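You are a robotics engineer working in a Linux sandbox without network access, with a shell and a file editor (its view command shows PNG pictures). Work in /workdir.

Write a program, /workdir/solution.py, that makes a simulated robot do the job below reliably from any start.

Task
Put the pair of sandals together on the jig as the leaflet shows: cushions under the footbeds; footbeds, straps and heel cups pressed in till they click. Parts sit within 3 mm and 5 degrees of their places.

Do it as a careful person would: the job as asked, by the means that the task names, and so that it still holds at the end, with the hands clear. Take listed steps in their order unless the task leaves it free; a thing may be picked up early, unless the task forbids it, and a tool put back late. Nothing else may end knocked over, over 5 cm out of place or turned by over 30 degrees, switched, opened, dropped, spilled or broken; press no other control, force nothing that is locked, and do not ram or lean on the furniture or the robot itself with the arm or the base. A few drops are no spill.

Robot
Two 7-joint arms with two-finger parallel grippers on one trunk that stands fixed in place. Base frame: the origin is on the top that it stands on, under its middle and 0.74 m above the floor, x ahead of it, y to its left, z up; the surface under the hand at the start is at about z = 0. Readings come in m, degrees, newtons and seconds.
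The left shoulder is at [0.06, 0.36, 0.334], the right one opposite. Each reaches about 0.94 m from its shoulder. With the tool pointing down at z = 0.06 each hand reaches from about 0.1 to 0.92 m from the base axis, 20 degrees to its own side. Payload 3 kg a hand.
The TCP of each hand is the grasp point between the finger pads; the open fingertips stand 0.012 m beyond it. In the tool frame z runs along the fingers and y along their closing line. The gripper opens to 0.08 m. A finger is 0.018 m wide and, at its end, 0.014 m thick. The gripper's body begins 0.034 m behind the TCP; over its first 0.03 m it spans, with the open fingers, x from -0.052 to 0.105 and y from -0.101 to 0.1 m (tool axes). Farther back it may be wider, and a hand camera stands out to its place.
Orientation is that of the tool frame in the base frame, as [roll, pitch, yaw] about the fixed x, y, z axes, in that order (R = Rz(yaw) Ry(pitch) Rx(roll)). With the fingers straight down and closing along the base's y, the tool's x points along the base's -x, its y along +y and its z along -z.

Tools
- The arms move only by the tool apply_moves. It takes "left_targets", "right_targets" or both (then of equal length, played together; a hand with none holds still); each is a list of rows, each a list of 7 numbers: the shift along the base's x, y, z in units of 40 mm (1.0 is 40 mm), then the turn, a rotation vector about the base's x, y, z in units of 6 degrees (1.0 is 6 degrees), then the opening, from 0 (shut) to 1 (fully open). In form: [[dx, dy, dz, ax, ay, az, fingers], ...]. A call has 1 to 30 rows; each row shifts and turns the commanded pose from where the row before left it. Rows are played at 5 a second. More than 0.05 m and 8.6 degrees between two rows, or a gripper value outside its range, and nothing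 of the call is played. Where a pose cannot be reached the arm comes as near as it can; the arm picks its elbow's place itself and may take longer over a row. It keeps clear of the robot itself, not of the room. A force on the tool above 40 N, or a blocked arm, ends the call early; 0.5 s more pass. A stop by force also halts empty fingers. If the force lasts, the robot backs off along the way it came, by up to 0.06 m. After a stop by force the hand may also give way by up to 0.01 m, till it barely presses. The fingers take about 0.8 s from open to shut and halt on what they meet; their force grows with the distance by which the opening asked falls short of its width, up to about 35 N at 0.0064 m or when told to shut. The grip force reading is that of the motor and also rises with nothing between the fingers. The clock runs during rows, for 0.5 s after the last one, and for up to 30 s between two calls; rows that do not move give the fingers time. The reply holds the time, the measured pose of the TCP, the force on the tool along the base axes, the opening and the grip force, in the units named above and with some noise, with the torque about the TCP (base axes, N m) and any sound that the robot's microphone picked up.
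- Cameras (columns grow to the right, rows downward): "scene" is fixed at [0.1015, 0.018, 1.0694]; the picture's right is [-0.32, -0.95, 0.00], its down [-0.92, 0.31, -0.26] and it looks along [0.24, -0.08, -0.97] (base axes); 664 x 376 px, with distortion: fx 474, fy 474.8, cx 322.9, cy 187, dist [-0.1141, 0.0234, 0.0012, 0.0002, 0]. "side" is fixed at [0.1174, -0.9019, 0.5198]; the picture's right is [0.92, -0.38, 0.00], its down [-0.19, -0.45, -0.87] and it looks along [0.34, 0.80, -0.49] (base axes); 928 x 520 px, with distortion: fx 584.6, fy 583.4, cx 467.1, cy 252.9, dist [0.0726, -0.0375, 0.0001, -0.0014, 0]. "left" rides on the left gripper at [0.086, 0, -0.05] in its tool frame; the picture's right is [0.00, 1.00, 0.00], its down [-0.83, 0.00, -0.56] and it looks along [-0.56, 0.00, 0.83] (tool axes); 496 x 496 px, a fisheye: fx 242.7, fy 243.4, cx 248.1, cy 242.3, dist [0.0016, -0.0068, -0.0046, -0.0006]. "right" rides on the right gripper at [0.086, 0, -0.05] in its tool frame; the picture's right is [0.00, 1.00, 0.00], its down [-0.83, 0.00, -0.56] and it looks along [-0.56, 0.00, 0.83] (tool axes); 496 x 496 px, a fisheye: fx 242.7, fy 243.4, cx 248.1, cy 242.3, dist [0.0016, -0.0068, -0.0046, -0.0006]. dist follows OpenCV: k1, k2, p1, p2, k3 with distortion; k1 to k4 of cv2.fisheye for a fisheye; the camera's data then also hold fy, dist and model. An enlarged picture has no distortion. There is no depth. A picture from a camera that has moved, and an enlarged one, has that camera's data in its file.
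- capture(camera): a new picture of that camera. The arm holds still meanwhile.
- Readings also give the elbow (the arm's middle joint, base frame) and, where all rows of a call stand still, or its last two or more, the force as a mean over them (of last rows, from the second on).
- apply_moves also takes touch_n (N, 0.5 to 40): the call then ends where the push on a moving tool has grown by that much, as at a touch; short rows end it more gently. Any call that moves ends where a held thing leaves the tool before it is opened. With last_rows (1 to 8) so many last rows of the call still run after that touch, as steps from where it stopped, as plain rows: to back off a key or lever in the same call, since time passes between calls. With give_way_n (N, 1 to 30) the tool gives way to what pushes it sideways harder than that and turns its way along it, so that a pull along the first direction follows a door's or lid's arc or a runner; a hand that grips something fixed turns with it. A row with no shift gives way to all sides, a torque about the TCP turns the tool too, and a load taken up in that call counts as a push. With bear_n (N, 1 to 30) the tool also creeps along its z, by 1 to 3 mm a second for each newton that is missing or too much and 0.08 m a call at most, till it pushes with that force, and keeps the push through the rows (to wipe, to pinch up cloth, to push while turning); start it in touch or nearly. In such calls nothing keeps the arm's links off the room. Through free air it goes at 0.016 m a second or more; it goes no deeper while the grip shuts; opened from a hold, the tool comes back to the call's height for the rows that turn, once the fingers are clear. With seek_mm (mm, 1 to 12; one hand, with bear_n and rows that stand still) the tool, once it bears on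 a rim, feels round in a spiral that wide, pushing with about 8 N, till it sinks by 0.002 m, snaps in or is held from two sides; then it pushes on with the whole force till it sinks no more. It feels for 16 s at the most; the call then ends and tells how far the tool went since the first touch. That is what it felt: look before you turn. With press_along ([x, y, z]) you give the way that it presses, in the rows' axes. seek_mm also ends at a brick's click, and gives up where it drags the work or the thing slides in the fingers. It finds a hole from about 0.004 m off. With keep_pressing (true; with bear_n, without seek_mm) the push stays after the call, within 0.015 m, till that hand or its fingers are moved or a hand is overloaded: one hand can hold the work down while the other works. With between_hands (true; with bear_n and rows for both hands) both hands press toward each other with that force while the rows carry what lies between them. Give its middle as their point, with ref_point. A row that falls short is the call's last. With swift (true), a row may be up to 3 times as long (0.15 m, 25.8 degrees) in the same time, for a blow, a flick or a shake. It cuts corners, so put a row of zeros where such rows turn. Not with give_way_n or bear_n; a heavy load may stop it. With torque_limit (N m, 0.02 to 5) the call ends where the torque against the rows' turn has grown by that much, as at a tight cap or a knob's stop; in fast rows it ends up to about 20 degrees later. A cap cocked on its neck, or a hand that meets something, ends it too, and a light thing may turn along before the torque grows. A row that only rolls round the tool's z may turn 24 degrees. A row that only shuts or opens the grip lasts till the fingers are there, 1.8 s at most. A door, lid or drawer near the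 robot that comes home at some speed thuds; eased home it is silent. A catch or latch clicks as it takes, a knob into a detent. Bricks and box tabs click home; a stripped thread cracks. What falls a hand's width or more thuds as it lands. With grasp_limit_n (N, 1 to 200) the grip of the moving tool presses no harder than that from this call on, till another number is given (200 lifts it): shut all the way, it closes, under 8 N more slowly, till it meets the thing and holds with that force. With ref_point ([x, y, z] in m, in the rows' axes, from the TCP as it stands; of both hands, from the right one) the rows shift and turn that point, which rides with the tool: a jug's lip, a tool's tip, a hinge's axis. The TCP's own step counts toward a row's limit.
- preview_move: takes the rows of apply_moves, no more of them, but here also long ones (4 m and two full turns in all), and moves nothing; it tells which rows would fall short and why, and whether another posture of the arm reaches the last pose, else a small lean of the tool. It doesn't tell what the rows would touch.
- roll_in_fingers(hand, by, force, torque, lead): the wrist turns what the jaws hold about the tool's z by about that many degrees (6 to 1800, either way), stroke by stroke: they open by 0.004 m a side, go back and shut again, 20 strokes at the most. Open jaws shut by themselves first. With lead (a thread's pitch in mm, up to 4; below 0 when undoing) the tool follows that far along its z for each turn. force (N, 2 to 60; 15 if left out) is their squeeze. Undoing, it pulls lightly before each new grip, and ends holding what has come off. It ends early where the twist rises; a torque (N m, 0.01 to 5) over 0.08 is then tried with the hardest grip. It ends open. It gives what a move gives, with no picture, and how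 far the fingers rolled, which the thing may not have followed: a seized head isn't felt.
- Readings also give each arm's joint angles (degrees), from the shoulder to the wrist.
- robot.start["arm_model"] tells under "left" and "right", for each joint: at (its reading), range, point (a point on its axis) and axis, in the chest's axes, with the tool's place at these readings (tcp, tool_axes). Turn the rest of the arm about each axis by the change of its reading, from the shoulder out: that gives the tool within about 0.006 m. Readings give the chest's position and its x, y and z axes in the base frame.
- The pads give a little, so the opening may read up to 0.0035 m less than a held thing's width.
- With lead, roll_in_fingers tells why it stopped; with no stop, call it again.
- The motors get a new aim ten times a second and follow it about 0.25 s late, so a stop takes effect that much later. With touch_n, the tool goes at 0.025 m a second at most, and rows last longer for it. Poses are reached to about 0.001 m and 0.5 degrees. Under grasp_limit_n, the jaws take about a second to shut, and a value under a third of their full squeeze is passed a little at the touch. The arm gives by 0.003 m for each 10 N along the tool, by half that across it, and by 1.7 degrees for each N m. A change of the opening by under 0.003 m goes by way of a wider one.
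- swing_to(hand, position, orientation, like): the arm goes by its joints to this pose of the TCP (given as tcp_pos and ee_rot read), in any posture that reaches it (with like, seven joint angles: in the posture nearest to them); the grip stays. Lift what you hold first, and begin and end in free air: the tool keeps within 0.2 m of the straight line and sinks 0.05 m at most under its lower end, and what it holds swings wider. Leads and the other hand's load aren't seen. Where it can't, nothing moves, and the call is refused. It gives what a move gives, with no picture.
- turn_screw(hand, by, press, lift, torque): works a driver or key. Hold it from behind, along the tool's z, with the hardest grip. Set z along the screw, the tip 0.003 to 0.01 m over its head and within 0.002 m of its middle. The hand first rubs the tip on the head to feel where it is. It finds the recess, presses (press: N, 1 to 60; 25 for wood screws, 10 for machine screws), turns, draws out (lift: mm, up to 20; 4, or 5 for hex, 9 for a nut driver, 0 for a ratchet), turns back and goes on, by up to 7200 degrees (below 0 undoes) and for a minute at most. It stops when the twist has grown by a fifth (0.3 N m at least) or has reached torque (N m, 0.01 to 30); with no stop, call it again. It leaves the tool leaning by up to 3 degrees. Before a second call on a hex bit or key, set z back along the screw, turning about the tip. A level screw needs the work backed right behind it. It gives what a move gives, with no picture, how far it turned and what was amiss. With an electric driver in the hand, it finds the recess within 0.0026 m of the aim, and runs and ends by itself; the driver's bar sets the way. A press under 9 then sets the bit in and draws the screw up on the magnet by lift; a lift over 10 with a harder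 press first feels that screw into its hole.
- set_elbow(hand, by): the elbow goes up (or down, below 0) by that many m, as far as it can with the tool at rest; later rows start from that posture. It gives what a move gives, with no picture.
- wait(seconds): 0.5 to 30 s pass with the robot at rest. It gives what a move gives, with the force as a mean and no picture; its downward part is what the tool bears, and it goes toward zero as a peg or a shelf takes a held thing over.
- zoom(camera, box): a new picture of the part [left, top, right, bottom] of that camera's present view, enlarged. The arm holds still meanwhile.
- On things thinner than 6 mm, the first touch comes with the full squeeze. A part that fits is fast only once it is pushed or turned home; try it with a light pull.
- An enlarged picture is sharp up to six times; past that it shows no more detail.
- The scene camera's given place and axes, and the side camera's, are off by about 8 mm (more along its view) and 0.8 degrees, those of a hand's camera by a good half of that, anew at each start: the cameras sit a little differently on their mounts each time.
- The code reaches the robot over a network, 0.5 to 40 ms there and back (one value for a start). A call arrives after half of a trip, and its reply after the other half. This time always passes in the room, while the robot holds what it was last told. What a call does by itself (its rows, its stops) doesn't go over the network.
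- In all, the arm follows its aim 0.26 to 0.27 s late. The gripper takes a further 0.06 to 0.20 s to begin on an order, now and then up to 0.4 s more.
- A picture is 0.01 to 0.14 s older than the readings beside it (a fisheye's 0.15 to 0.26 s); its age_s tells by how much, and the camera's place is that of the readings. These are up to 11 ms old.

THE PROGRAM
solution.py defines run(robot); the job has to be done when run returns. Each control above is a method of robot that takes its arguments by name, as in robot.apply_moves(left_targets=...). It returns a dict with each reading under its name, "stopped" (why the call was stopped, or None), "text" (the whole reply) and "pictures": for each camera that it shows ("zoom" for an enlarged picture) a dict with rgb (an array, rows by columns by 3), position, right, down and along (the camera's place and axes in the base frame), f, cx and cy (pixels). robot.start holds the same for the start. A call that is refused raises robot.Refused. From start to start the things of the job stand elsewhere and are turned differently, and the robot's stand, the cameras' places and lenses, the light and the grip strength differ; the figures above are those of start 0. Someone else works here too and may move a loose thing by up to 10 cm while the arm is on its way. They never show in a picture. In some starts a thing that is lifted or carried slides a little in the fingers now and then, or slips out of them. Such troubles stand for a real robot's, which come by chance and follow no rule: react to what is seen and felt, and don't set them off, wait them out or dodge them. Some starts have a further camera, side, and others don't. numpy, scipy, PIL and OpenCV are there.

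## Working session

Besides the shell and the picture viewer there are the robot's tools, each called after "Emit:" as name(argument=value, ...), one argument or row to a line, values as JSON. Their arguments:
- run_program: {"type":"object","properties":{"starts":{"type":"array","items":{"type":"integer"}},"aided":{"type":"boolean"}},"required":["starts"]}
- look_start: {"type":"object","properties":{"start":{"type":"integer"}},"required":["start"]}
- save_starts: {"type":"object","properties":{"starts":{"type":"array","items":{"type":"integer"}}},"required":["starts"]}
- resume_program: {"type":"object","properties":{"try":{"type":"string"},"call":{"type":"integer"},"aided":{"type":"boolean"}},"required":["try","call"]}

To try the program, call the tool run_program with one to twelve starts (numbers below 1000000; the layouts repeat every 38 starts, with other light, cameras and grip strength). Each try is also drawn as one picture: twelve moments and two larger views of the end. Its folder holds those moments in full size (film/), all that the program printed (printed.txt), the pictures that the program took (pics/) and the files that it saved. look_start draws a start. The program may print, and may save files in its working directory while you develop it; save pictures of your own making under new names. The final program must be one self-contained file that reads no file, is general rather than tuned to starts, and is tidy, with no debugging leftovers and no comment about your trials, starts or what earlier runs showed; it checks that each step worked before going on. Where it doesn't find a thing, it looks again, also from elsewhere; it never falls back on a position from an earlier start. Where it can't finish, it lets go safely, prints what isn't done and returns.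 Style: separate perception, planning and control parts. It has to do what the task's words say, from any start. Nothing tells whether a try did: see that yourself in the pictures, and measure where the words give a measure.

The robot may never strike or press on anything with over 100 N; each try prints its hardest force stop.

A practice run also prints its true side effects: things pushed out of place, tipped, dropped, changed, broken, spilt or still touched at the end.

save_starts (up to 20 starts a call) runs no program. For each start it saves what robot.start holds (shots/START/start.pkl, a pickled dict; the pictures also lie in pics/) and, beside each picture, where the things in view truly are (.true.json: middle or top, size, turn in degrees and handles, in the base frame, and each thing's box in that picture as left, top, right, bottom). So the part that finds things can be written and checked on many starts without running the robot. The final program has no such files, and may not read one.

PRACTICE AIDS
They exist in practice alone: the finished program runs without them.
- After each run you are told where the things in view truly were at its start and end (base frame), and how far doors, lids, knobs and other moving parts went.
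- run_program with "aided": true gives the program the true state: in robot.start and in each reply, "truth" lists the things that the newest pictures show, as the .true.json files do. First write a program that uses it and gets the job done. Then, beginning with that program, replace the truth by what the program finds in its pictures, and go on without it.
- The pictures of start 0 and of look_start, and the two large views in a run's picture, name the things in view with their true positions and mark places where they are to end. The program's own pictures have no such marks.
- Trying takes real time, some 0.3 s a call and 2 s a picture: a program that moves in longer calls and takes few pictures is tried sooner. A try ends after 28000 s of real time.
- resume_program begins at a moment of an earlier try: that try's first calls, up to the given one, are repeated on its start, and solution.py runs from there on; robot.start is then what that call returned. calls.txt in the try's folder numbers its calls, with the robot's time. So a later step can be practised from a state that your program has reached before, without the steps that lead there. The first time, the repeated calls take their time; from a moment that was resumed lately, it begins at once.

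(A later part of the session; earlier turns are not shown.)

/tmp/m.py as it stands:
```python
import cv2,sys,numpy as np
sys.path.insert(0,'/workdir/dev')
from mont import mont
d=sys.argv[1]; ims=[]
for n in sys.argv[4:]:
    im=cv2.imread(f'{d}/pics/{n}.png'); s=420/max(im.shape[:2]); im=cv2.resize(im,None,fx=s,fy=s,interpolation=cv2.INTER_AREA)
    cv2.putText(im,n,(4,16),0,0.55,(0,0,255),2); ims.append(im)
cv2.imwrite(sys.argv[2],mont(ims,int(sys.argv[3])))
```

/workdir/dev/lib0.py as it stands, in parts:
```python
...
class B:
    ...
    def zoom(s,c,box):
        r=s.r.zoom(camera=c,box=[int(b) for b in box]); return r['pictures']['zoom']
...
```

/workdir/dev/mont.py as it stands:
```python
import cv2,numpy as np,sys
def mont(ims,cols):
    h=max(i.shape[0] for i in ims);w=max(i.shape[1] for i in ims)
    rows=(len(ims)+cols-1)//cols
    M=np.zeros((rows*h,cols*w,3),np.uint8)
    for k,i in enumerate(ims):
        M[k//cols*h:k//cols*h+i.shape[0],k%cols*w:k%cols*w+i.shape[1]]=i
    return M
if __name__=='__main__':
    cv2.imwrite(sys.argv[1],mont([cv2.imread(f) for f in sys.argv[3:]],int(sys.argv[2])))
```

View /tmp/a.png

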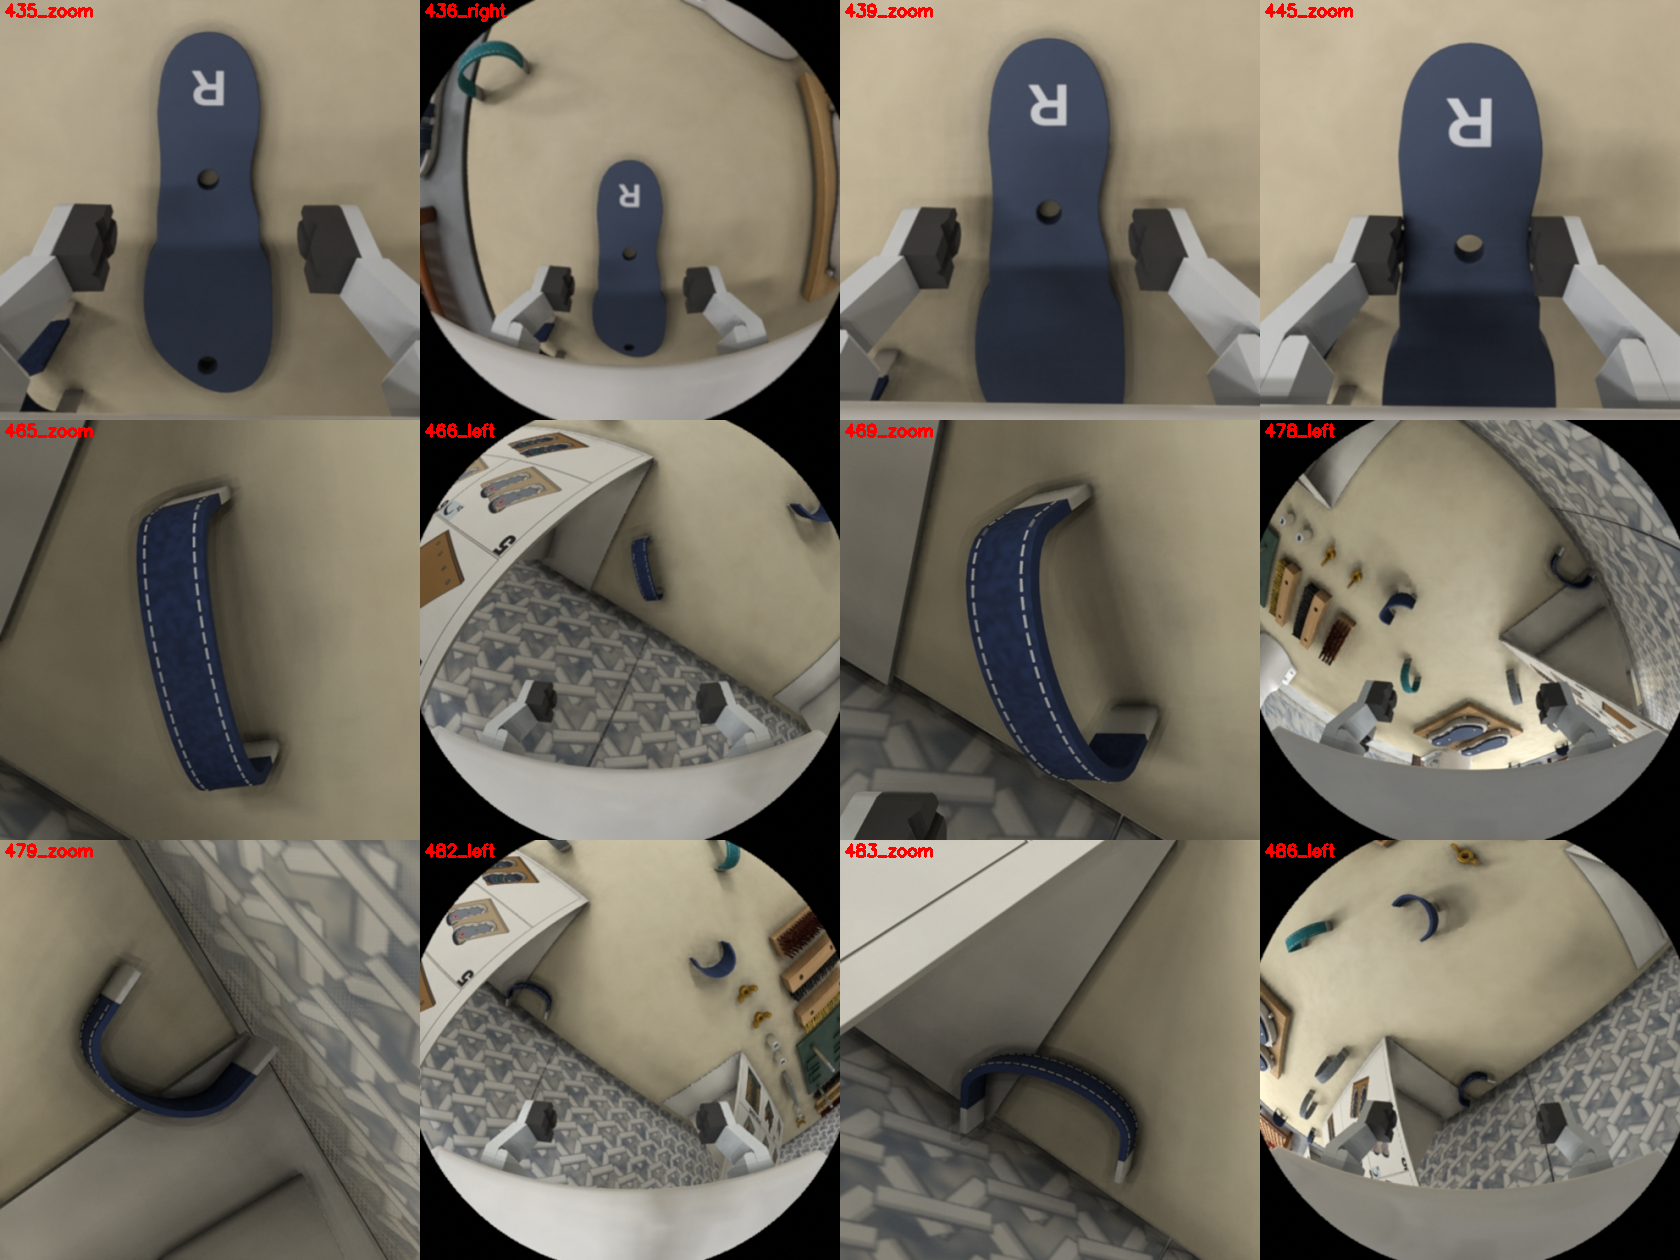

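```bash
cd /workdir; cp solution.py dev/final_050.py; md5sum solution.py runs/050_start208/solution.py; cat > solution.py <<'E'
import numpy as np
def show(tag, r):
    t=[x for x in r.get("truth",[]) if "toe" in str(x.get("name",""))]
    print(tag, {k:r.get(k) for k in ("time","left_tcp_pos","left_ee_rot","left_wrist_force","left_opening","left_grasp_force","stopped")})
    for x in t: print("   ", {k:v for k,v in x.items() if k not in("box","handles")})
def run(robot):
    show("start", robot.start)
    print(robot.start["text"][:900])
    robot.wait(seconds=1)
    show("cap", robot.capture(camera="left"))
    robot.zoom(camera="left", box=[120,160,380,420])
    o=robot.start["left_opening"]
    for target in (0.016,0.011,0.006,0.0):
        if target<o:
            show("grip", robot.apply_moves(left_targets=[[0,0,0,0,0,0,target/0.08]]))
            robot.wait(seconds=0.5)
            show("zoom", robot.zoom(camera="left", box=[120,160,380,420]))
E
cat dev/src/60_control.py
```

```text
c55c2cc582efa0858f69a1f0dd6b3ebc  solution.py
c55c2cc582efa0858f69a1f0dd6b3ebc  runs/050_start208/solution.py
# ======================================================================================================================
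# Control
# ======================================================================================================================


class Setback(Exception):
    """A step didn't go as planned."""


class Impasse(Setback):
    """Nothing is left to try."""


class Body:
    """The robot, its latest readings, the sounds that it has heard and whether it has felt a held thing go."""

    def __init__(self, robot):
        self.robot, self.readings, self.sounds = robot, robot.start, []
        self.rested, self.let_slip = True, False

    def ask(self, control, **arguments):
        try:
            reply = getattr(self.robot, control)(**arguments)
        except self.robot.Refused as refusal:
            raise Setback(f"the robot refused a call ({refusal})") from refusal
        self.sounds += [line for line in reply["text"].splitlines() if line.startswith("heard")]
        return reply

    def call(self, control, **arguments):
        """Runs a control that gives readings, and tells why it was stopped, if it was."""
        self.readings = self.ask(control, **arguments)
        self.rested = control == "wait"
        self.let_slip |= "left the tool" in (self.readings["stopped"] or "")
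        return self.readings["stopped"]

    def rest(self):
        """Lets the arms come to rest, so that a picture agrees with the readings although it is a little older."""
        if not self.rested:
            self.call("wait", seconds=0.5)

    @property
    def latched(self):
        """How many parts have been heard to click in and not to come loose again."""
        return sum(line.count("snap") - line.count("pop") for line in self.sounds)


class Arm:
    """One arm with its gripper and its camera."""
    ROW_SHIFT, ROW_TURN = 40 * MM, 6 * DEG

    def __init__(self, body, hand):
        start = body.robot.start
        self.body, self.hand, self.eye = body, hand, Eye()
        self.chain = Chain(start["arm_model"][hand], start["chest position"])
        self.finder = View(start["pictures"][hand], self.eye, self.tool, self.opening)
        self.fingers = 1.0

    def reading(self, name):
        return self.body.readings[f"{self.hand}_{name}"]

    @property
    def tool(self):
        rotation = Rotation.from_euler("xyz", self.reading("ee_rot"), degrees=True)
        return frame(self.reading("tcp_pos"), rotation.as_matrix())

    @property
    def posture(self):
        return np.radians(self.reading("joint angles")) * self.chain.signs

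    @property
    def opening(self):
        return self.reading("opening")

    @property
    def touches(self):
        return length(self.reading("wrist_force")) > 4.5

    def rows(self, shift=np.zeros(3), spin=np.zeros(3), count=1):
        return [np.r_[shift / count / self.ROW_SHIFT, spin / count / self.ROW_TURN, self.fingers].tolist()] * count

    def play(self, rows, **options):
        return self.body.call("apply_moves", **{f"{self.hand}_targets": rows}, **options)

    def move(self, target, step=25 * MM, **options):
        """Goes straight to a pose, by so much a row."""
        shift, spin = difference(self.tool, target)
        count = int(max(length(shift) / step, length(spin) / self.ROW_TURN)) + 1
        return self.play(self.rows(shift, spin, min(count, 30)), **options)

    def sink(self, target):
        """Goes straight to a pose; where that is further down, slowly and only till the hand meets something."""
        if target[2, 3] > self.tool[2, 3]:
            self.move(target, 12 * MM)
        elif self.move(target, 5 * MM, touch_n=6) and self.tool[2, 3] > target[2, 3] + 2.5 * MM:
            raise Setback("the hand met something on its way down")

    def plunge(self, entry, depth, force):
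        """Goes to a pose in one row, which strays the least, and then slowly further down till it touches."""
        rows = self.rows(*difference(self.tool, entry)) + self.rows(-depth * Z, count=1 + int(depth / (1.5 * MM)))
        if "blocked" in (self.play(rows, touch_n=force) or ""):
            raise Setback("the arm is blocked")

    def settle(self, target, tolerance):
        """Corrects what a move has left over, till the tool is within a tolerance of a pose or touches something."""
        for done in range(7):
            shift, spin = difference(self.tool, target)
            if self.touches or (length(shift * (1, 1, 0.4)) < tolerance and length(spin) < 0.5 * DEG):
                return
            if done > 2 and length(shift) > 4 * MM:
                raise Setback("the arm falls short of a pose")
            self.move(target, 12 * MM, touch_n=8)

    def swing(self, posture, halvings=3):
        """Goes to a posture by the joints; where the robot refuses that, in halves."""
        tool = self.chain.tool(posture)
        angles = Rotation.from_matrix(tool[:3, :3]).as_euler("xyz", degrees=True)
        try:
            return self.body.call("swing_to", hand=self.hand, position=tool[:3, 3].tolist(),
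                                  orientation=angles.tolist(), like=np.degrees(posture * self.chain.signs).tolist())
        except Setback:
            if not halvings:
                raise
        return self.swing((self.posture + posture) / 2, halvings - 1) or self.swing(posture, halvings - 1)

    def grip(self, opening):
        if abs(opening / WIDEST - self.fingers) > 0.01:
            self.fingers = float(np.clip(opening / WIDEST, 0, 1))
            self.play(self.rows())

    def bear_down(self, force, target):
        """Presses down, and meanwhile makes up for how far the tool has strayed to the side of a pose."""
        aside = np.clip(difference(self.tool, target)[0] * (1, 1, 0), -3 * MM, 3 * MM)
        self.play(self.rows(aside, count=8), bear_n=force, press_along=[0, 0, -1])

    def shows(self, points):
        self.finder.tool, self.finder.opening = self.tool, self.opening
        return self.finder.shows(points)

    def view(self, thing=None, margin=10 * MM):
        """A new picture, enlarged on a thing and a margin around it if one is given."""
        self.body.rest()
        box = np.r_[0, 0, self.finder.size]
        if thing is not None and self.shows(thing.sparse_skin).any():
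            points = thing.sparse_skin[self.shows(thing.sparse_skin)]
            pixels = self.finder.project(np.concatenate([points + margin * way for way in (X, -X, Y, -Y, Z, -Z)]))
            box = np.r_[np.maximum(pixels.min(0) - 6, 0), np.minimum(pixels.max(0) + 6, self.finder.size)]
        if length(box[2:] - box[:2]) > 400:
            picture = self.body.ask("capture", camera=self.hand)["pictures"][self.hand]
        else:
            picture = self.body.ask("zoom", camera=self.hand, box=box.astype(int).tolist())["pictures"]["zoom"]
        return View(picture, self.eye, self.tool, self.opening)


# What a hand holds: the part, the hold that it has on it, and the part's pose in the tool frame.
Load = namedtuple("Load", "part hold pose")


class Mover:
    """Moves one arm at a time along planned ways, with the other one parked, and keeps track of what it holds."""

    def __init__(self, robot, scene):
        self.body, self.scene = Body(robot), scene
        self.arms = {hand: Arm(self.body, hand) for hand in HANDS}
        self.chains = {hand: arm.chain for hand, arm in self.arms.items()}
        self.arm, self.load, self.random = self.arms[HANDS[0]], None, np.random.default_rng(0)

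    def planner(self, *left_out):
        return Planner(self.chains, self.scene, *left_out)

    def take_turn(self, hand):
        if hand != self.arm.hand:
            self.park()
            self.arm = self.arms[hand]

    def park(self):
        if travel(self.arm.posture, PARKED) > 0.3:
            self.go(PARKED[None], np.zeros(1))

    def go(self, postures, costs):
        """Swings to the best of some postures that there is a way to."""
        arm, other = self.arm, self.arms[other_hand(self.arm.hand)]
        held = [self.load.part] if self.load else []
        pilot = Pilot(arm.chain, Terrain(self.scene.points(*held)), other.chain, other.posture)
        skin = carry(self.load.pose, held[0].kind.shape.sparse_skin) if held else np.zeros((0, 3))
        costs, direct = costs + 0.25 * travel(postures, arm.posture), True
        for _ in range(4 if len(postures) else 0):
            end = postures[costs.argmin()]
            way = pilot.way(arm.posture, end, skin, self.random, direct)
            try:
                stopped = next(filter(None, map(arm.swing, way or ())), None)
            except Setback:
                way, stopped, direct = None, None, False
            self.check_load()
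            if stopped:
                raise Setback(f"a swing ended early ({stopped})")
            if way:
                return
            costs = costs + 0.7 * (travel(postures, end) < 1)
        if len(postures) and arm.tool[2, 3] < 0.2:
            outward = unit((arm.tool[:3, 3] - min(arm.chain.shoulder, other.chain.shoulder,
                                                  key=lambda shoulder: length(arm.tool[:3, 3] - shoulder))) * (1, 1, 0))
            arm.move(frame(0.005 * outward + 0.05 * Z) @ arm.tool, touch_n=5)
        raise Setback("there is no way to a pose")

    @contextmanager
    def descent(self):
        """Whatever happens within, the hand goes straight up again to the height that it has now."""
        height = self.arm.tool[2, 3]
        try:
            yield
        finally:
            if self.arm.tool[2, 3] < height - 3 * MM:
                self.arm.move(raised(self.arm.tool, height - self.arm.tool[2, 3]))
        self.check_load()

    def check_load(self):
        """Brings the held part's pose up to date, and notices if it has left the fingers."""
        if self.load:
            part, hold, pose = self.load
            part.pose = self.arm.tool @ pose
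            if self.arm.opening < 0.5 * hold.width * MM - 2.5 * MM or self.body.let_slip:
                self.lose_load()

    def lose_load(self):
        part, self.load = self.load.part, None
        self.scene.lose(part)
        raise Setback(f"the {part.kind.name} slipped out of the fingers")
```

Emit:
resume_program(
  try="050_start208",
  call=430,
  aided=true,
)

```text
start 208: the program ran to its end; ended at 488 s after 15 calls; force stops 0; side effects: none; picture: runs/051_start208/film.png
truly, at the start (base frame, m): sandal jig middle [0.269, -0.226, 0.016], turned -89.0 degrees; left sandal sole middle [0.325, -0.062, 0.014], turned 0.0 degrees; heel cushion middle [0.233, 0.129, 0.005], turned -70.0 degrees; ball cushion middle [0.491, -0.055, 0.005], turned 45.0 degrees; right sandal sole middle [0.327, -0.4, 0.014], turned 1.0 degrees; heel cushion middle [0.477, -0.428, 0.005], turned 85.0 degrees; ball cushion middle [0.465, -0.56, 0.005], turned 21.0 degrees; left footbed middle [0.135, 0.07, 0.004], turned 109.0 degrees; toe strap middle [0.663, 0.035, 0.022], turned -48.0 degrees; instep strap middle [0.376, 0.034, 0.028], turned 147.0 degrees; ankle strap middle [0.502, -0.126, 0.032], turned -22.0 degrees; heel cup middle [0.489, 0.141, 0.026], turned -101.0 degrees; right footbed middle [0.331, -0.52, 0.004], turned -4.0 degrees; toe strap middle [0.531, -0.551, 0.022], turned -173.0 degrees; instep strap middle [0.155, -0.625, 0.028], turned -165.0 degrees; ankle strap middle [0.493, -0.318, 0.032], turned 20.0 degrees
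truly, at the end (base frame, m): sandal jig middle [0.269, -0.226, 0.016], turned -89.0 degrees; left sandal sole middle [0.277, -0.17, 0.035], turned 1.0 degrees; ball cushion middle [0.316, -0.169, 0.036], turned 47.0 degrees; right sandal sole middle [0.279, -0.282, 0.035], turned 1.0 degrees; heel cushion middle [0.221, -0.283, 0.036], turned -123.0 degrees; ball cushion middle [0.319, -0.282, 0.036], turned 111.0 degrees; left footbed middle [0.277, -0.17, 0.045], turned 1.0 degrees; toe strap middle [0.655, 0.032, 0.008], turned -13.0 degrees; instep strap middle [0.376, 0.034, 0.028], turned 147.0 degrees; ankle strap middle [0.502, -0.126, 0.032], turned -22.0 degrees; heel cup middle [0.489, 0.141, 0.026], turned -101.0 degrees; right footbed middle [0.279, -0.282, 0.045], turned 1.0 degrees; toe strap middle [0.531, -0.551, 0.022], turned -173.0 degrees; instep strap middle [0.155, -0.625, 0.028], turned -165.0 degrees; ankle strap middle [0.493, -0.318, 0.032], turned 20.0 degrees; heel cup middle [0.397, -0.603, 0.026], turned 88.0 degrees
tilt': 90, 'foot_top_z': [0.0, 0.016]}
    {'name': 'toe strap', 'centre': [0.531, -0.551, 0.022], 'size': [0.016, 0.071, 0.044], 'yaw': -173.0, 'tilt': 0, 'foot_top_z': [0.0, 0.044]}
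zoom {'time': None, 'left_tcp_pos': None, 'left_ee_rot': None, 'left_wrist_force': None, 'left_opening': None, 'left_grasp_force': None, 'stopped': None}
    {'name': 'toe strap', 'centre': [0.655, 0.032, 0.008], 'size': [0.016, 0.071, 0.044], 'yaw': -13.0, 'tilt': 90, 'foot_top_z': [0.0, 0.016]}
    {'name': 'toe strap', 'centre': [0.531, -0.551, 0.022], 'size': [0.016, 0.071, 0.044], 'yaw': -173.0, 'tilt': 0, 'foot_top_z': [0.0, 0.044]}
grip {'time': 485.1, 'left_tcp_pos': [0.6655, 0.068, 0.038], 'left_ee_rot': [-162.0, -1.1, -154.1], 'left_wrist_force': [-0.2, -0.9, 0.3], 'left_opening': 0.0055, 'left_grasp_force': 0.1, 'stopped': None}
    {'name': 'toe strap', 'centre': [0.655, 0.032, 0.008], 'size': [0.016, 0.071, 0.044], 'yaw': -13.0, 'tilt': 90, 'foot_top_z': [0.0, 0.016]}
    {'name': 'toe strap', 'centre': [0.531, -0.551, 0.022], 'size': [0.016, 0.071, 0.044], 'yaw': -173.0, 'tilt': 0, 'foot_top_z': [0.0, 0.044]}
zoom {'time': None, 'left_tcp_pos': None, 'left_ee_rot': None, 'left_wrist_force': None, 'left_opening': None, 'left_grasp_force': None, 'stopped': None}
    {'name': 'toe strap', 'centre': [0.655, 0.032, 0.008], 'size': [0.016, 0.071, 0.044], 'yaw': -13.0, 'tilt': 90, 'foot_top_z': [0.0, 0.016]}
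    {'name': 'toe strap', 'centre': [0.531, -0.551, 0.022], 'size': [0.016, 0.071, 0.044], 'yaw': -173.0, 'tilt': 0, 'foot_top_z': [0.0, 0.044]}
grip {'time': 487.0, 'left_tcp_pos': [0.6655, 0.068, 0.0379], 'left_ee_rot': [-162.0, -1.1, -154.1], 'left_wrist_force': [-0.2, 0.3, -0.3], 'left_opening': 0.0, 'left_grasp_force': 22.1, 'stopped': None}
    {'name': 'toe strap', 'centre': [0.655, 0.032, 0.008], 'size': [0.016, 0.071, 0.044], 'yaw': -13.0, 'tilt': 90, 'foot_top_z': [0.0, 0.016]}
    {'name': 'toe strap', 'centre': [0.531, -0.551, 0.022], 'size': [0.016, 0.071, 0.044], 'yaw': -173.0, 'tilt': 0, 'foot_top_z': [0.0, 0.044]}
zoom {'time': None, 'left_tcp_pos': None, 'left_ee_rot': None, 'left_wrist_force': None, 'left_opening': None, 'left_grasp_force': None, 'stopped': None}
    {'name': 'toe strap', 'centre': [0.655, 0.032, 0.008], 'size': [0.016, 0.071, 0.044], 'yaw': -13.0, 'tilt': 90, 'foot_top_z': [0.0, 0.016]}
    {'name': 'toe strap', 'centre': [0.531, -0.551, 0.022], 'size': [0.016, 0.071, 0.044], 'yaw': -173.0, 'tilt': 0, 'foot_top_z': [0.0, 0.044]}
```

```bash
cd /workdir; cp dev/final_050.py solution.py; head -c 2500 runs/051_start208/printed.txt; ls runs/051_start208/pics | grep png | tail; python3 /tmp/m.py runs/051_start208 /tmp/a.png 3 $(ls runs/051_start208/pics | grep png | tail -6 | sed 's/.png//' | head -3)
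```

```text
start {'time': 477.6, 'left_tcp_pos': [0.6655, 0.068, 0.038], 'left_ee_rot': [-162.0, -1.1, -154.1], 'left_wrist_force': [0.2, -0.9, -0.2], 'left_opening': 0.08, 'left_grasp_force': 0.0, 'stopped': None}
    {'name': 'toe strap', 'centre': [0.663, 0.035, 0.022], 'size': [0.016, 0.071, 0.044], 'yaw': -48.0, 'tilt': 0, 'foot_top_z': [0.0, 0.044]}
    {'name': 'toe strap', 'centre': [0.531, -0.551, 0.022], 'size': [0.016, 0.071, 0.044], 'yaw': -173.0, 'tilt': 0, 'foot_top_z': [0.0, 0.044]}
time: 477.6
left_tcp_pos: [0.6655, 0.068, 0.038]
left_ee_rot: [-162.0, -1.1, -154.1]
left_wrist_force: [0.2, -0.9, -0.2]
left_wrist_torque: [-0.02, -0.01, 0.0]
left_opening: 0.08
left_grasp_force: 0.0
left_joint angles: [17.5, 43.3, 8.4, 106.0, 20.9, 19.2, 30.0]
left_elbow: [0.3187, 0.2659, 0.5104]
right_tcp_pos: [0.4386, -0.3599, 0.6273]
right_ee_rot: [179.9, -0.1, 179.9]
right_wrist_force: [-0.8, 0.1, -0.2]
right_wrist_torque: [-0.03, -0.01, 0.0]
right_opening: 0.0563
right_grasp_force: 0.0
right_joint angles: [1.2, -25.0, -0.9, 100.0, -0.3, 105.1, 0.5]
right_elbow: [0.0002, -0.3657, 0.6558]
left joints allow a turn about the tool's z of: [290.0, -110.0]
chest position: [0.0, -0.0001, 0.334]
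chest axes: [[1.0, 0.0, 0.0], [0.0, 1.0, 0.0], [0.0, 0.0, 1.0]]
cap {'time': None, 'left_tcp_pos': None, 'left_ee_rot': None, 'left_wrist_force': None, 'left_opening': None, 'left_grasp_force': None, 'stopped': None}
    {'name': 'toe strap', 'centre': [0.663, 0.035, 0.022], 'size': [0.016, 0.071, 0.044], 'yaw': -48.0, 'tilt': 0, 'foot_top_z': [0.0, 0.044]}
    {'name': 'toe strap', 'centre': [0.531, -0.551, 0.022], 'size': [0.016, 0.071, 0.044], 'yaw': -173.0, 'tilt': 0, 'foot_top_z': [0.0, 0.044]}
grip {'time': 480.6, 'left_tcp_pos': [0.6655, 0.068, 0.038], 'left_ee_rot': [-162.0, -1.1, -154.1], 'left_wrist_force': [0.3, 0.6, -0.5], 'left_opening': 0.0164, 'left_grasp_force': 0.1, 'stopped': None}
    {'name': 'toe strap', 'centre': [0.655, 0.032, 0.008], 'size': [0.016, 0.071, 0.044], 'yaw': -13.0, 'tilt': 90, 'foot_top_z': [0.0, 0.016]}
    {'name': 'toe strap', 'centre': [0.531, -0.551, 0.022], 'size': [0.016, 0.071, 0.044], 'yaw': -173.0, 'tilt': 0, 'foot_top_z': [0.0, 0.044]}
zoom {'time': None, 'left_tcp_pos': None, 'left_ee_rot': None, 'left_wrist_force': None, 'left_opening': None, 'left_grasp_force': None, 'stopped': None}
    {'name': 'toe strap', 'centre': [0.655, 0.032, 0.008], 'size': [0.016, 0.071, 0.044], 'yaw': -13.0, 'tilt': 90, 'foot_top_z': [0.0, 0.016]}
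    {'nam473_left.png
474_zoom.png
477_zoom.png
480_zoom.png
483_zoom.png
486_zoom.png
```

View /tmp/a.png

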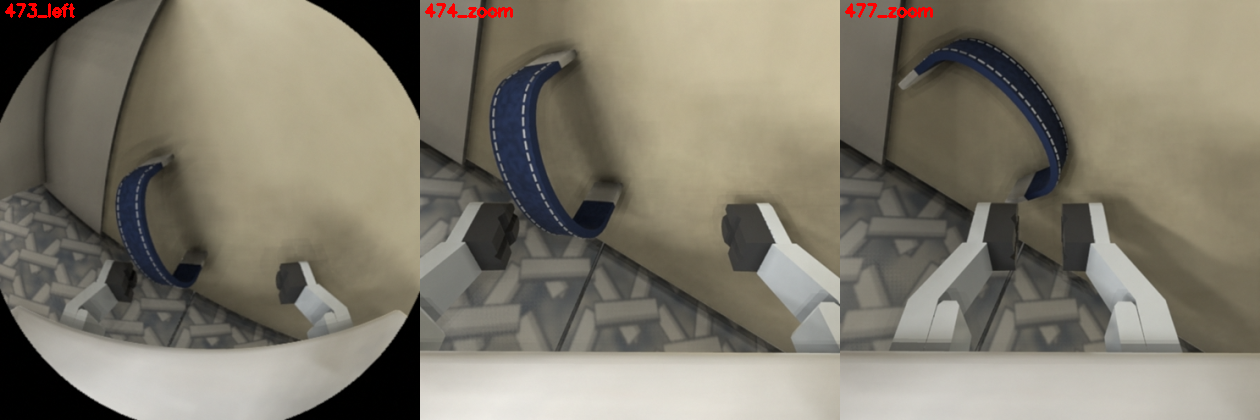

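```bash
cd /workdir; cat dev/src/10_parts.py
```

```text
# ======================================================================================================================
# Models of the parts, in mm: x points to the toes and z up from the surface that a part stands on
# ======================================================================================================================

RIGHT_SOLE = [
    (-96.9, 0), (-92.6, -15.9), (-80.4, -27.1), (-64.5, -31.9), (-47.8, -32.2), (-31.1, -31.1), (-14.4, -31.7),
    (2.1, -34.5), (18.5, -37.7), (35.1, -39.8), (51.8, -39.1), (67.6, -34.1), (80.9, -24), (91, -10.7), (96.8, 4.8),
    (94.3, 21.1), (83.3, 33.4), (67.6, 38.9), (50.9, 40.1), (34.2, 39.4), (17.6, 37.7), (1.2, 34.3), (-14.8, 29.7),
    (-23, 28.6), (-31.3, 29.5), (-47.7, 32.5), (-64.4, 32.1), (-80.2, 27), (-92.5, 15.9)]
RIGHT_FOOTBED = [
    (-86.6, 0), (-83.6, -10.7), (-75.1, -18), (-64.4, -21.2), (-53.2, -22.5), (-41.9, -22.3), (-30.7, -21.6),
    (-19.4, -21.8), (-8.2, -22.9), (3, -23.6), (8.7, -23.8), (14, -25.6), (19, -28), (24.5, -29.1), (35.7, -30.3),
    (47, -30.1), (58, -27.7), (67.8, -22.3), (76, -14.5), (82.5, -5.4), (86.6, 5.1), (85.6, 16.2), (78.8, 24.9),
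    (68.4, 29.2), (57.3, 30.8), (46, 30.8), (34.8, 30.3), (23.6, 29.3), (18.1, 27.9), (13.2, 25.2), (7.8, 23.8),
    (2.1, 23.7), (-8.8, 21.5), (-19.9, 19.4), (-31.1, 20.1), (-42.2, 22.3), (-53.4, 23), (-64.6, 21.5), (-75.2, 17.9),
    (-83.7, 10.7)]
STUDS = (-20, 73)
POCKETS = ((-58, 14.7), (40, 18.7))
SIDE_SLOTS = ((42, 34, 17.4), (0, 26.5, 17.4), (-40, 25.5, 17.4), (-69, 24.5, 11.4))
RIGHT_PINS = ((-91, -25.5), (-91, 25.5), (75.1, -35.3), (89.7, 34.6))
JIG_TOP, SOLE_TOP, TAB_DEPTH = 21, 20, 11.5
SOLE_AHEAD, SOLE_ASIDE = 8, 56
SIDES = {"left": -1, "right": 1}
TINTED, PLAIN, DRAWN = range(3)
ROUND = 12


def smooth_outline(points, side):
    """A closed curve through the points of a right part's outline, mirrored for a left one."""
    points = np.array(points + points[:1])
    run = np.r_[0, np.cumsum(length(np.diff(points, axis=0)))]
    curve = CubicSpline(run, points, bc_type="periodic")(np.linspace(0, run[-1], 170, endpoint=False))
    return (curve * (1, side))[::side]


def arc(x, y, half_width, half_height, angles):
    return np.c_[x + half_width * np.cos(angles), y + half_height * np.sin(angles)]


def circle(x, y, radius):
    return arc(x, y, radius, radius, np.linspace(0, 2 * np.pi, int(14 + 2.5 * radius), endpoint=False))


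def rectangle(x, y, width, height):
    return (x, y) + np.array([(-1, -1), (1, -1), (1, 1), (-1, 1)]) * (width / 2, height / 2)


class Shape:
    """A body made of prisms: samples of its edges, points on its skin and the space that it fills.

    An edge sample holds a point, the edge's direction, the normals of the two faces that meet there and a style:
    TINTED where the body has its own colour, PLAIN where it has not, DRAWN for a dark line on a face.
    """
    PIXELS_PER_MM = 4

    def __init__(self, spacing=2.5):
        self.spacing = spacing
        self.edges, self.styles = np.zeros((0, 4, 3)), np.zeros(0, int)
        self.faces, self.prisms, self.pockets = [], [], []

    def _walk(self, outline):
        """Points along an anticlockwise outline, with its direction and outward normal there."""
        corners = np.c_[outline, np.zeros(len(outline))]
        sides = np.roll(corners, -1, 0) - corners
        counts = np.maximum(1, np.round(length(sides) / self.spacing)).astype(int)
        shares = np.concatenate([(np.arange(count) + 0.5) / count for count in counts])[:, None]
        along = unit(sides).repeat(counts, 0)
        return corners.repeat(counts, 0) + shares * sides.repeat(counts, 0), along, np.cross(along, (0, 0, 1))

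    def _add_edges(self, points, along, normal_a, normal_b, style, order=(0, 1, 2)):
        samples = np.stack(np.broadcast_arrays(points * MM, along, normal_a, normal_b), 1)
        self.edges = np.concatenate([self.edges, samples[..., order]])
        self.styles = np.r_[self.styles, [style] * len(samples)]

    def prism(self, outline, low, high, style=TINTED, order=(0, 1, 2), ends=(-1, 1), sides=True):
        """Adds an outline drawn out from low to high, which may depend on the place; order names the body's axes."""
        roof = high if callable(high) else lambda places: np.full(len(places), high)
        points, along, outward = self._walk(outline)
        if -1 in ends:
            self._add_edges(points + low * Z, along, -Z, outward, style, order)
        if 1 in ends:
            rising = unit(along + np.outer(roof(points + along) - roof(points), Z))
            rim = points + np.outer(roof(points), Z)
            self._add_edges(rim, rising, np.cross(outward, rising), outward, style, order)
        normals = np.cross(unit(np.c_[np.roll(outline, -1, 0) - outline, np.zeros(len(outline))]), Z)
        for index, (x, y, top) in enumerate(np.c_[outline, roof(outline)] if sides else ()):
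            column = lattice([x], [y], np.arange(low + self.spacing / 2, top - 0.5, self.spacing))
            self._add_edges(column, Z, normals[index - 1], normals[index], style, order)
        corner = outline.min(0) - 1
        pixels = np.round((outline - corner) * self.PIXELS_PER_MM).astype(np.int32)
        mask = cv2.fillPoly(np.zeros(pixels.max(0) + 2, np.uint8), [np.flip(pixels, 1).copy()], 1) > 0
        self.prisms.append((mask, corner, low, roof, np.argsort(order)))
        inside = corner + 3 * np.argwhere(mask[::3 * self.PIXELS_PER_MM, ::3 * self.PIXELS_PER_MM])
        for height in (np.full(len(inside), low), roof(inside)):
            self.faces.append(np.c_[inside, height][:, order] * MM)
        return self

    def chamfer(self, outline, height, up, size):
        points, along, outward = self._walk(outline)
        self._add_edges(points + height * Z - size * up, along, outward, unit(outward + up), TINTED)
        self._add_edges(points + height * Z - size * outward, along, up, unit(outward + up), TINTED)

    def hole(self, outline, height):
        points, along, outward = self._walk(outline)
        self._add_edges(points + (0, 0, height), along, (0, 0, 1), -outward, PLAIN)

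    def pocket(self, x, radius, floor, height):
        self.hole(circle(x, 0, radius), height)
        self.pockets.append(MM * np.array([x, radius, floor]))
        for face in self.faces:
            inside = length(face[:, :2] - (x * MM, 0)) < radius * MM
            face[inside, 2] = np.minimum(face[inside, 2], floor * MM)

    def line(self, outline, height):
        points, along, _ = self._walk(outline)
        self._add_edges(points + (0, 0, height), along, (0, 0, 1), (0, 0, 1), DRAWN)

    @cached_property
    def skin(self):
        return np.concatenate([self.edges[:, 0]] + self.faces)

    @cached_property
    def sparse_skin(self):
        return thinned(self.skin, 3 * self.spacing * MM)

    @cached_property
    def core(self):
        """Points just inside the body where it has its own colour."""
        points, _, normal_a, normal_b = self.edges[self.styles == TINTED].transpose(1, 0, 2)
        return thinned(points - 0.7 * self.spacing * MM * unit(normal_a + normal_b), 2 * self.spacing * MM)

    @cached_property
    def bounds(self):
        return np.array([self.skin.min(0), self.skin.max(0)])

    @cached_property
    def middle(self):
        return self.bounds.mean(0)

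    @cached_property
    def centroid(self):
        points = lattice(*[np.arange(low + MM / 2, high, 1.5 * MM) for low, high in self.bounds.T])
        return points[self.contains(points)].mean(0)

    @cached_property
    def radius(self):
        return length(self.skin - self.middle).max()

    def contains(self, points):
        near = ((points > self.bounds[0]) & (points < self.bounds[1])).all(-1)
        for x, radius, floor in self.pockets:
            near &= (length(points[..., :2] - (x, 0)) > radius) | (points[..., 2] < floor)
        inside = np.zeros(near.sum(), bool)
        for mask, corner, low, roof, order in self.prisms:
            local = points[near][:, order] / MM
            i, j = np.clip(np.round((local[:, :2] - corner) * self.PIXELS_PER_MM), 0, np.subtract(mask.shape, 1)).T
            between = (local[:, 2] > low) & (local[:, 2] < roof(local))
            inside |= mask[i.astype(int), j.astype(int)] & between
        near[near] = inside
        return near


def jig_shape():
    shape = Shape(4).prism(rectangle(0, 0, 236, 220), 0, JIG_TOP - 1)
    for side in SIDES.values():
        origin = np.array([SOLE_AHEAD, -side * SOLE_ASIDE])
        shape.line(origin + smooth_outline(RIGHT_SOLE, side), JIG_TOP - 0.4)
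        for x, y in origin + np.multiply(RIGHT_PINS, (1, side)):
            shape.prism(circle(x, y, 2.7)[::2], JIG_TOP, JIG_TOP + 10.3, PLAIN, ends=(1,), sides=False)
    return shape


def sole_shape(side):
    shape = Shape(3).prism(smooth_outline(RIGHT_SOLE, side), 0, SOLE_TOP)
    for x in STUDS:
        shape.prism(circle(x, 0, 2.8)[::2], SOLE_TOP, SOLE_TOP + 8, PLAIN, ends=(1,), sides=False)
    for x, radius in POCKETS:
        shape.pocket(x, radius, SOLE_TOP - 9, SOLE_TOP)
    for (x, y, size), sign in product(SIDE_SLOTS, (1, -1)):
        shape.hole(rectangle(x, sign * y, size, 4.4), SOLE_TOP)
    shape.hole(rectangle(-90.5, 0, 4.4, 15.4), SOLE_TOP)
    return shape


def footbed_shape(side):
    shape = Shape(3).prism(smooth_outline(RIGHT_FOOTBED, side), 0, 8)
    for x in STUDS:
        shape.hole(circle(x, 0, 4.8), 8)
    return shape


def strap_shape(span, height):
    half, angles = span / 2, np.linspace(0, np.pi, 33)
    outer, inner = arc(0, 24, half, height - 24, angles), arc(0, 24, half - 3, height - 27, angles[::-1])
    band = np.vstack([outer, (-half, 13), (3 - half, 13), inner, (half - 3, 13), (half, 13)])
    shape = Shape().prism(band, -8, 8, order=(2, 0, 1))
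    for sign in (1, -1):
        shape.prism(rectangle(sign * (half - 1.5), 6.5, 3, 13), -8, 8, PLAIN, order=(2, 0, 1))
    return shape


def cup_rim(places):
    x, y = places[:, 0] + 6, places[:, 1]
    return 38.9 - 0.59 * x / np.where(x < 0, np.hypot(x / 21.5, y / 24.5), 1)


def cup_shape():
    angles = np.linspace(np.pi / 2, 3 * np.pi / 2, 29)
    outer, inner = arc(-6, 0, 23, 26, angles), arc(-6, 0, 20, 23, angles[::-1])
    shape = Shape().prism(np.vstack([(0, 26), outer, (0, -26), (0, -23), inner, (0, 23)]), 12.2, cup_rim)
    for tab in (rectangle(-6, 24.2, 10, 3), rectangle(-6, -24.2, 10, 3), rectangle(-27.5, 0, 3, 14)):
        shape.prism(tab, 0, 13, PLAIN, ends=(-1,))
    return shape


# A hold: the point between the pads, the line along which they close, the part's width there, how far above that point
# the tool should be, how awkward the hold is, and how much wider the fingers have to open where they come in askew.
# At a cost of UNSURE the camera hardly sees how the part hangs, and from FLIMSY on the hold is good for carrying only.
Hold = namedtuple("Hold", "point axis width rise cost gape", defaults=[0])
UNSURE, FLIMSY = 5.9, 6
# A colour: log(red / green), log(blue / green) and the log of the brightness beside the table's, each with its spread.
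Colour = namedtuple("Colour", "mean spread")
TABLE = Colour((0.08, -0.23, 0), (0.045, 0.08, 0.6))
NAVY = Colour((-0.11, 0.24, -1.05), (0.09, 0.14, 0.6))


@dataclass(eq=False)
class Kind:
    """A kind of part, with its lengths in mm."""
    name: str
    shape: Shape
    colour: Colour
    holds: list = ()
    seat: tuple = ()        # its place on the jig or the sole
    lead: float = 0         # how far it sinks into that place
    turns: int = 1          # in how many turns about z it looks the same, or ROUND
    undersides: list = ()   # the directions that may point down when it has tipped over
    drop: float = 0         # how far above its place the fingers have to let go
    crown: tuple = ()       # where it can be pressed, if it is one that latches

    @property
    def clicks(self):
        return bool(self.crown)


def sole_kind(name, side):
    holds = [Hold((-22, -1.2 * side, 12), Y, 61, 4, 0), Hold((-56, 0, 12), Y, 65, 4, 1.5),
             Hold((40, 28, 17), Y, 23.5, 8, 4), Hold((40, -28, 17), Y, 23.5, 8, 4)]
    colour = Colour((0.04, -0.1, 0.2), (0.045, 0.055, 0.35))
    return Kind(name + " sole", sole_shape(side), colour, holds, (SOLE_AHEAD, -side * SOLE_ASIDE, JIG_TOP), 11)


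def footbed_kind(name, side):
    holds = [Hold((-21, -1.1 * side, 5), Y, 42, 9, 0), Hold((42, 0, 5), Y, 61, 9, 2),
             Hold((-54, 0, 5), Y, 45.5, 9, 2.5)]
    colour = Colour((-0.09, 0.14, -0.65), (0.07, 0.09, 0.5))
    return Kind(name + " footbed", footbed_shape(side), colour, holds, (0, 0, SOLE_TOP), 8, crown=(21, 0, 8))


def cushion_kind(name, x, diameter, colour):
    outline = circle(0, 0, diameter / 2)
    shape = Shape(1.5).prism(outline, 0, 9, ends=(), sides=False)
    shape.chamfer(outline, 0, -Z, 1)
    shape.chamfer(outline, 9, Z, 1)
    holds = [Hold((0, 0, 6.5), Y, diameter, 9.5, 0), Hold((0, 0, 4.5), Y, diameter, 4, FLIMSY)]
    return Kind(name, shape, colour, holds, (x, 0, SOLE_TOP - 9), 9, ROUND, drop=7)


def strap_kind(name, x, span, height, colour):
    half, bow = span / 2, height - 24
    high = np.arctan(0.4 * bow / half)
    holds = [Hold((0, 0, 18 + height / 8), Y, span, 4.5, 0), Hold((0, 0, 21 + height / 7), Y, span, 4, 2),
             Hold((0, 0, 24 + bow * np.sin(high)), Y, span * np.cos(high), 11, 4.5),
             Hold((0, 0, height - 3), X, 16, 4, UNSURE)]
    for across, up in arc(0, 0, 1, 1, np.linspace(0, np.pi, 7)):
        point = (0, (half - 1.5) * across, 24 + (bow - 1.5) * up)
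        holds += [Hold(point, X, 16, 2, FLIMSY), Hold(point, unit(across / half * Y + up / bow * Z), 4, 4, FLIMSY + 1)]
    seat = (x, 0, SOLE_TOP - TAB_DEPTH)
    return Kind(name, strap_shape(span, height), colour, holds, seat, TAB_DEPTH, 2, [X, -X], crown=(0, 0, height))


def cup_kind():
    holds = [Hold((-6, 0, 29), Y, 52, 8, 0), Hold((-27, 0, 42), X, 4.5, 3, UNSURE), Hold((-6, 0, 21), Y, 52, 5, FLIMSY)]
    for ahead, across in arc(0, 0, 1, 1, np.linspace(90, 270, 7) * DEG):
        place, axis = np.array([[21.5 * ahead - 6, 24.5 * across]]), ahead * X + across * Y
        holds += [Hold((*place[0], z), axis, 4, 4, FLIMSY + 1) for z in (20, cup_rim(place)[0] - 8)]
    seat = (-63, 0, SOLE_TOP - TAB_DEPTH)
    return Kind("heel cup", cup_shape(), NAVY, holds, seat, TAB_DEPTH, 1, [X, -X], crown=(-24, 0, 52))


JIG = Kind("jig", jig_shape(), Colour((0.22, -0.39, -0.1), (0.05, 0.09, 0.5)))
SOLES = {side: sole_kind(name, side) for name, side in SIDES.items()}
FOOTBEDS = {side: footbed_kind(name, side) for name, side in SIDES.items()}
CUSHIONS = [cushion_kind("heel cushion", -58, 28, Colour((0.83, -0.3, -0.6), (0.24, 0.13, 0.6))),
            cushion_kind("ball cushion", 40, 36, Colour((0.45, -0.88, -0.35), (0.12, 0.24, 0.6)))]
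STRAPS = [strap_kind("toe strap", 42, 71, 44, NAVY),
          strap_kind("instep strap", 0, 56, 55.5, Colour((-0.6, -0.03, -0.6), (0.28, 0.09, 0.6))),
          strap_kind("ankle strap", -40, 54, 64.5, Colour((-0.01, -0.03, -0.33), (0.045, 0.07, 0.35)))]
CUP = cup_kind()
KINDS = [*SOLES.values(), *FOOTBEDS.values(), *CUSHIONS, *STRAPS, CUP]
# The leaflet's steps: each is a kind of part and the side of the sandal that gets it.
STEPS = ([(SOLES[side], side) for side in SIDES.values()]
         + [(kind, side) for side in SIDES.values() for kind in CUSHIONS]
         + [(FOOTBEDS[side], side) for side in SIDES.values()]
         + list(product(STRAPS + [CUP], SIDES.values())))


def resting(kind, rotation):
    """The pose in which a part, turned so, touches the table with its middle over the origin."""
    middle, foot = rotation @ kind.shape.middle, (kind.shape.skin @ rotation[2]).min()
    return frame((-middle[0], -middle[1], -foot), rotation)


def rests(kind):
    """The usual poses of a kind of part on the table, the upright one first."""
    return [resting(kind, turn(1, np.arctan2(down[0], -down[2]))) for down in [-Z, *kind.undersides]]


def attitudes(kind, height):
    """Poses of a kind of part, with its middle at a height, tipped in all ways that look different."""
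    period = 2 * np.pi / kind.turns
    rotations = [turn(1, tilt) @ turn(2, bearing)
                 for tilt in np.arange(0, 91 if kind.turns == ROUND else 181, 18) * DEG
                 for bearing in np.linspace(0, period, int(19.9 * abs(np.sin(tilt)) / kind.turns) + 1, endpoint=False)]
    return [frame(height * Z - rotation @ kind.shape.middle, rotation) for rotation in rotations]


def twins(kind, pose):
    """The poses in which a part looks just as in this one."""
    return [pose @ frame(rotation=turn(2, 2 * np.pi * index / kind.turns)) for index in range(kind.turns)]


def deviation(kind, pose, place):
    """How far a part is from a place, and by what angle it is turned from it."""
    shift = length(carry(pose, kind.shape.middle) - carry(place, kind.shape.middle))
    if kind.turns == ROUND:
        return shift, np.arcsin(min(1, length(np.cross(pose[:3, 2], place[:3, 2]))))
    return shift, min(length(difference(twin, place)[1]) for twin in twins(kind, pose))


class Thing:
    """A part or the jig, where it is believed to be. A part that sits in its place has a base: the jig or a sole."""

    def __init__(self, kind, pose, merit=0):
        self.kind, self.pose, self.merit, self.base = kind, pose, merit, None

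    @property
    def middle(self):
        return carry(self.pose, self.kind.shape.middle)

    @property
    def skin(self):
        return carry(self.pose, self.kind.shape.skin)

    @property
    def sparse_skin(self):
        return carry(self.pose, self.kind.shape.sparse_skin)


class Scene:
    """What is known of the table."""

    def __init__(self):
        self.things = []                    # the jig and the parts
        self.lost = []                      # parts that have to be looked for, where they were last
        self.obstacles = np.zeros((0, 3))   # points on all else
        self.bare = np.zeros((0, 3))        # points of the table on which nothing else stands

    def others(self, *things):
        return [thing for thing in self.things if thing not in things]

    def all_of(self, kind):
        return [thing for thing in self.things if thing.kind is kind]

    def loose(self, *kinds):
        return [thing for kind in kinds for thing in self.all_of(kind) if thing.base is None]

    def lacking(self, kind):
        return max(1, sum(wanted is kind for wanted, _ in STEPS)) - len(self.all_of(kind))

    def add(self, thing):
        """Takes a thing in; where there are too many of its kind then, the least convincing one goes."""
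        self.things.append(thing)
        if self.lacking(thing.kind) < 0:
            self.things.remove(min(self.loose(thing.kind), key=lambda other: other.merit))

    def lose(self, part):
        self.things = self.others(part)
        self.lost.append(part)

    def base_for(self, kind, side):
        return self.all_of(JIG if kind is SOLES[side] else SOLES[side])[0]

    def move(self, thing, pose):
        """Gives a thing a new pose; what sits on it goes along."""
        for rider in self.things:
            if rider.base is thing:
                self.move(rider, pose @ inverse(thing.pose) @ rider.pose)
        thing.pose = pose

    def is_cluttered(self, thing):
        """Whether the table is known and hardly any of it is bare around a thing."""
        ring = thing.middle * (1, 1, 0) + turn(2, np.arange(0, 360, 15) * DEG) @ X * (thing.kind.shape.radius + 0.02)
        return len(self.bare) > 0 and (cKDTree(self.bare).query(ring)[0] < 8 * MM).mean() < 0.3

    def skins(self, *left_out):
        return np.concatenate([np.zeros((0, 3))] + [thing.skin for thing in self.others(*left_out)])

    def points(self, *left_out):
        return np.concatenate([self.obstacles, self.skins(*left_out)])


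def seat_on(base, kind):
    return base.pose @ frame(np.multiply(kind.seat, MM))


def is_at(part, seat):
    """Whether a part is as near to a seat as it can only be when it sits in it."""
    shift, angle = deviation(part.kind, part.pose, seat)
    return max(shift, angle * part.kind.shape.radius) < 3.5 * MM
```

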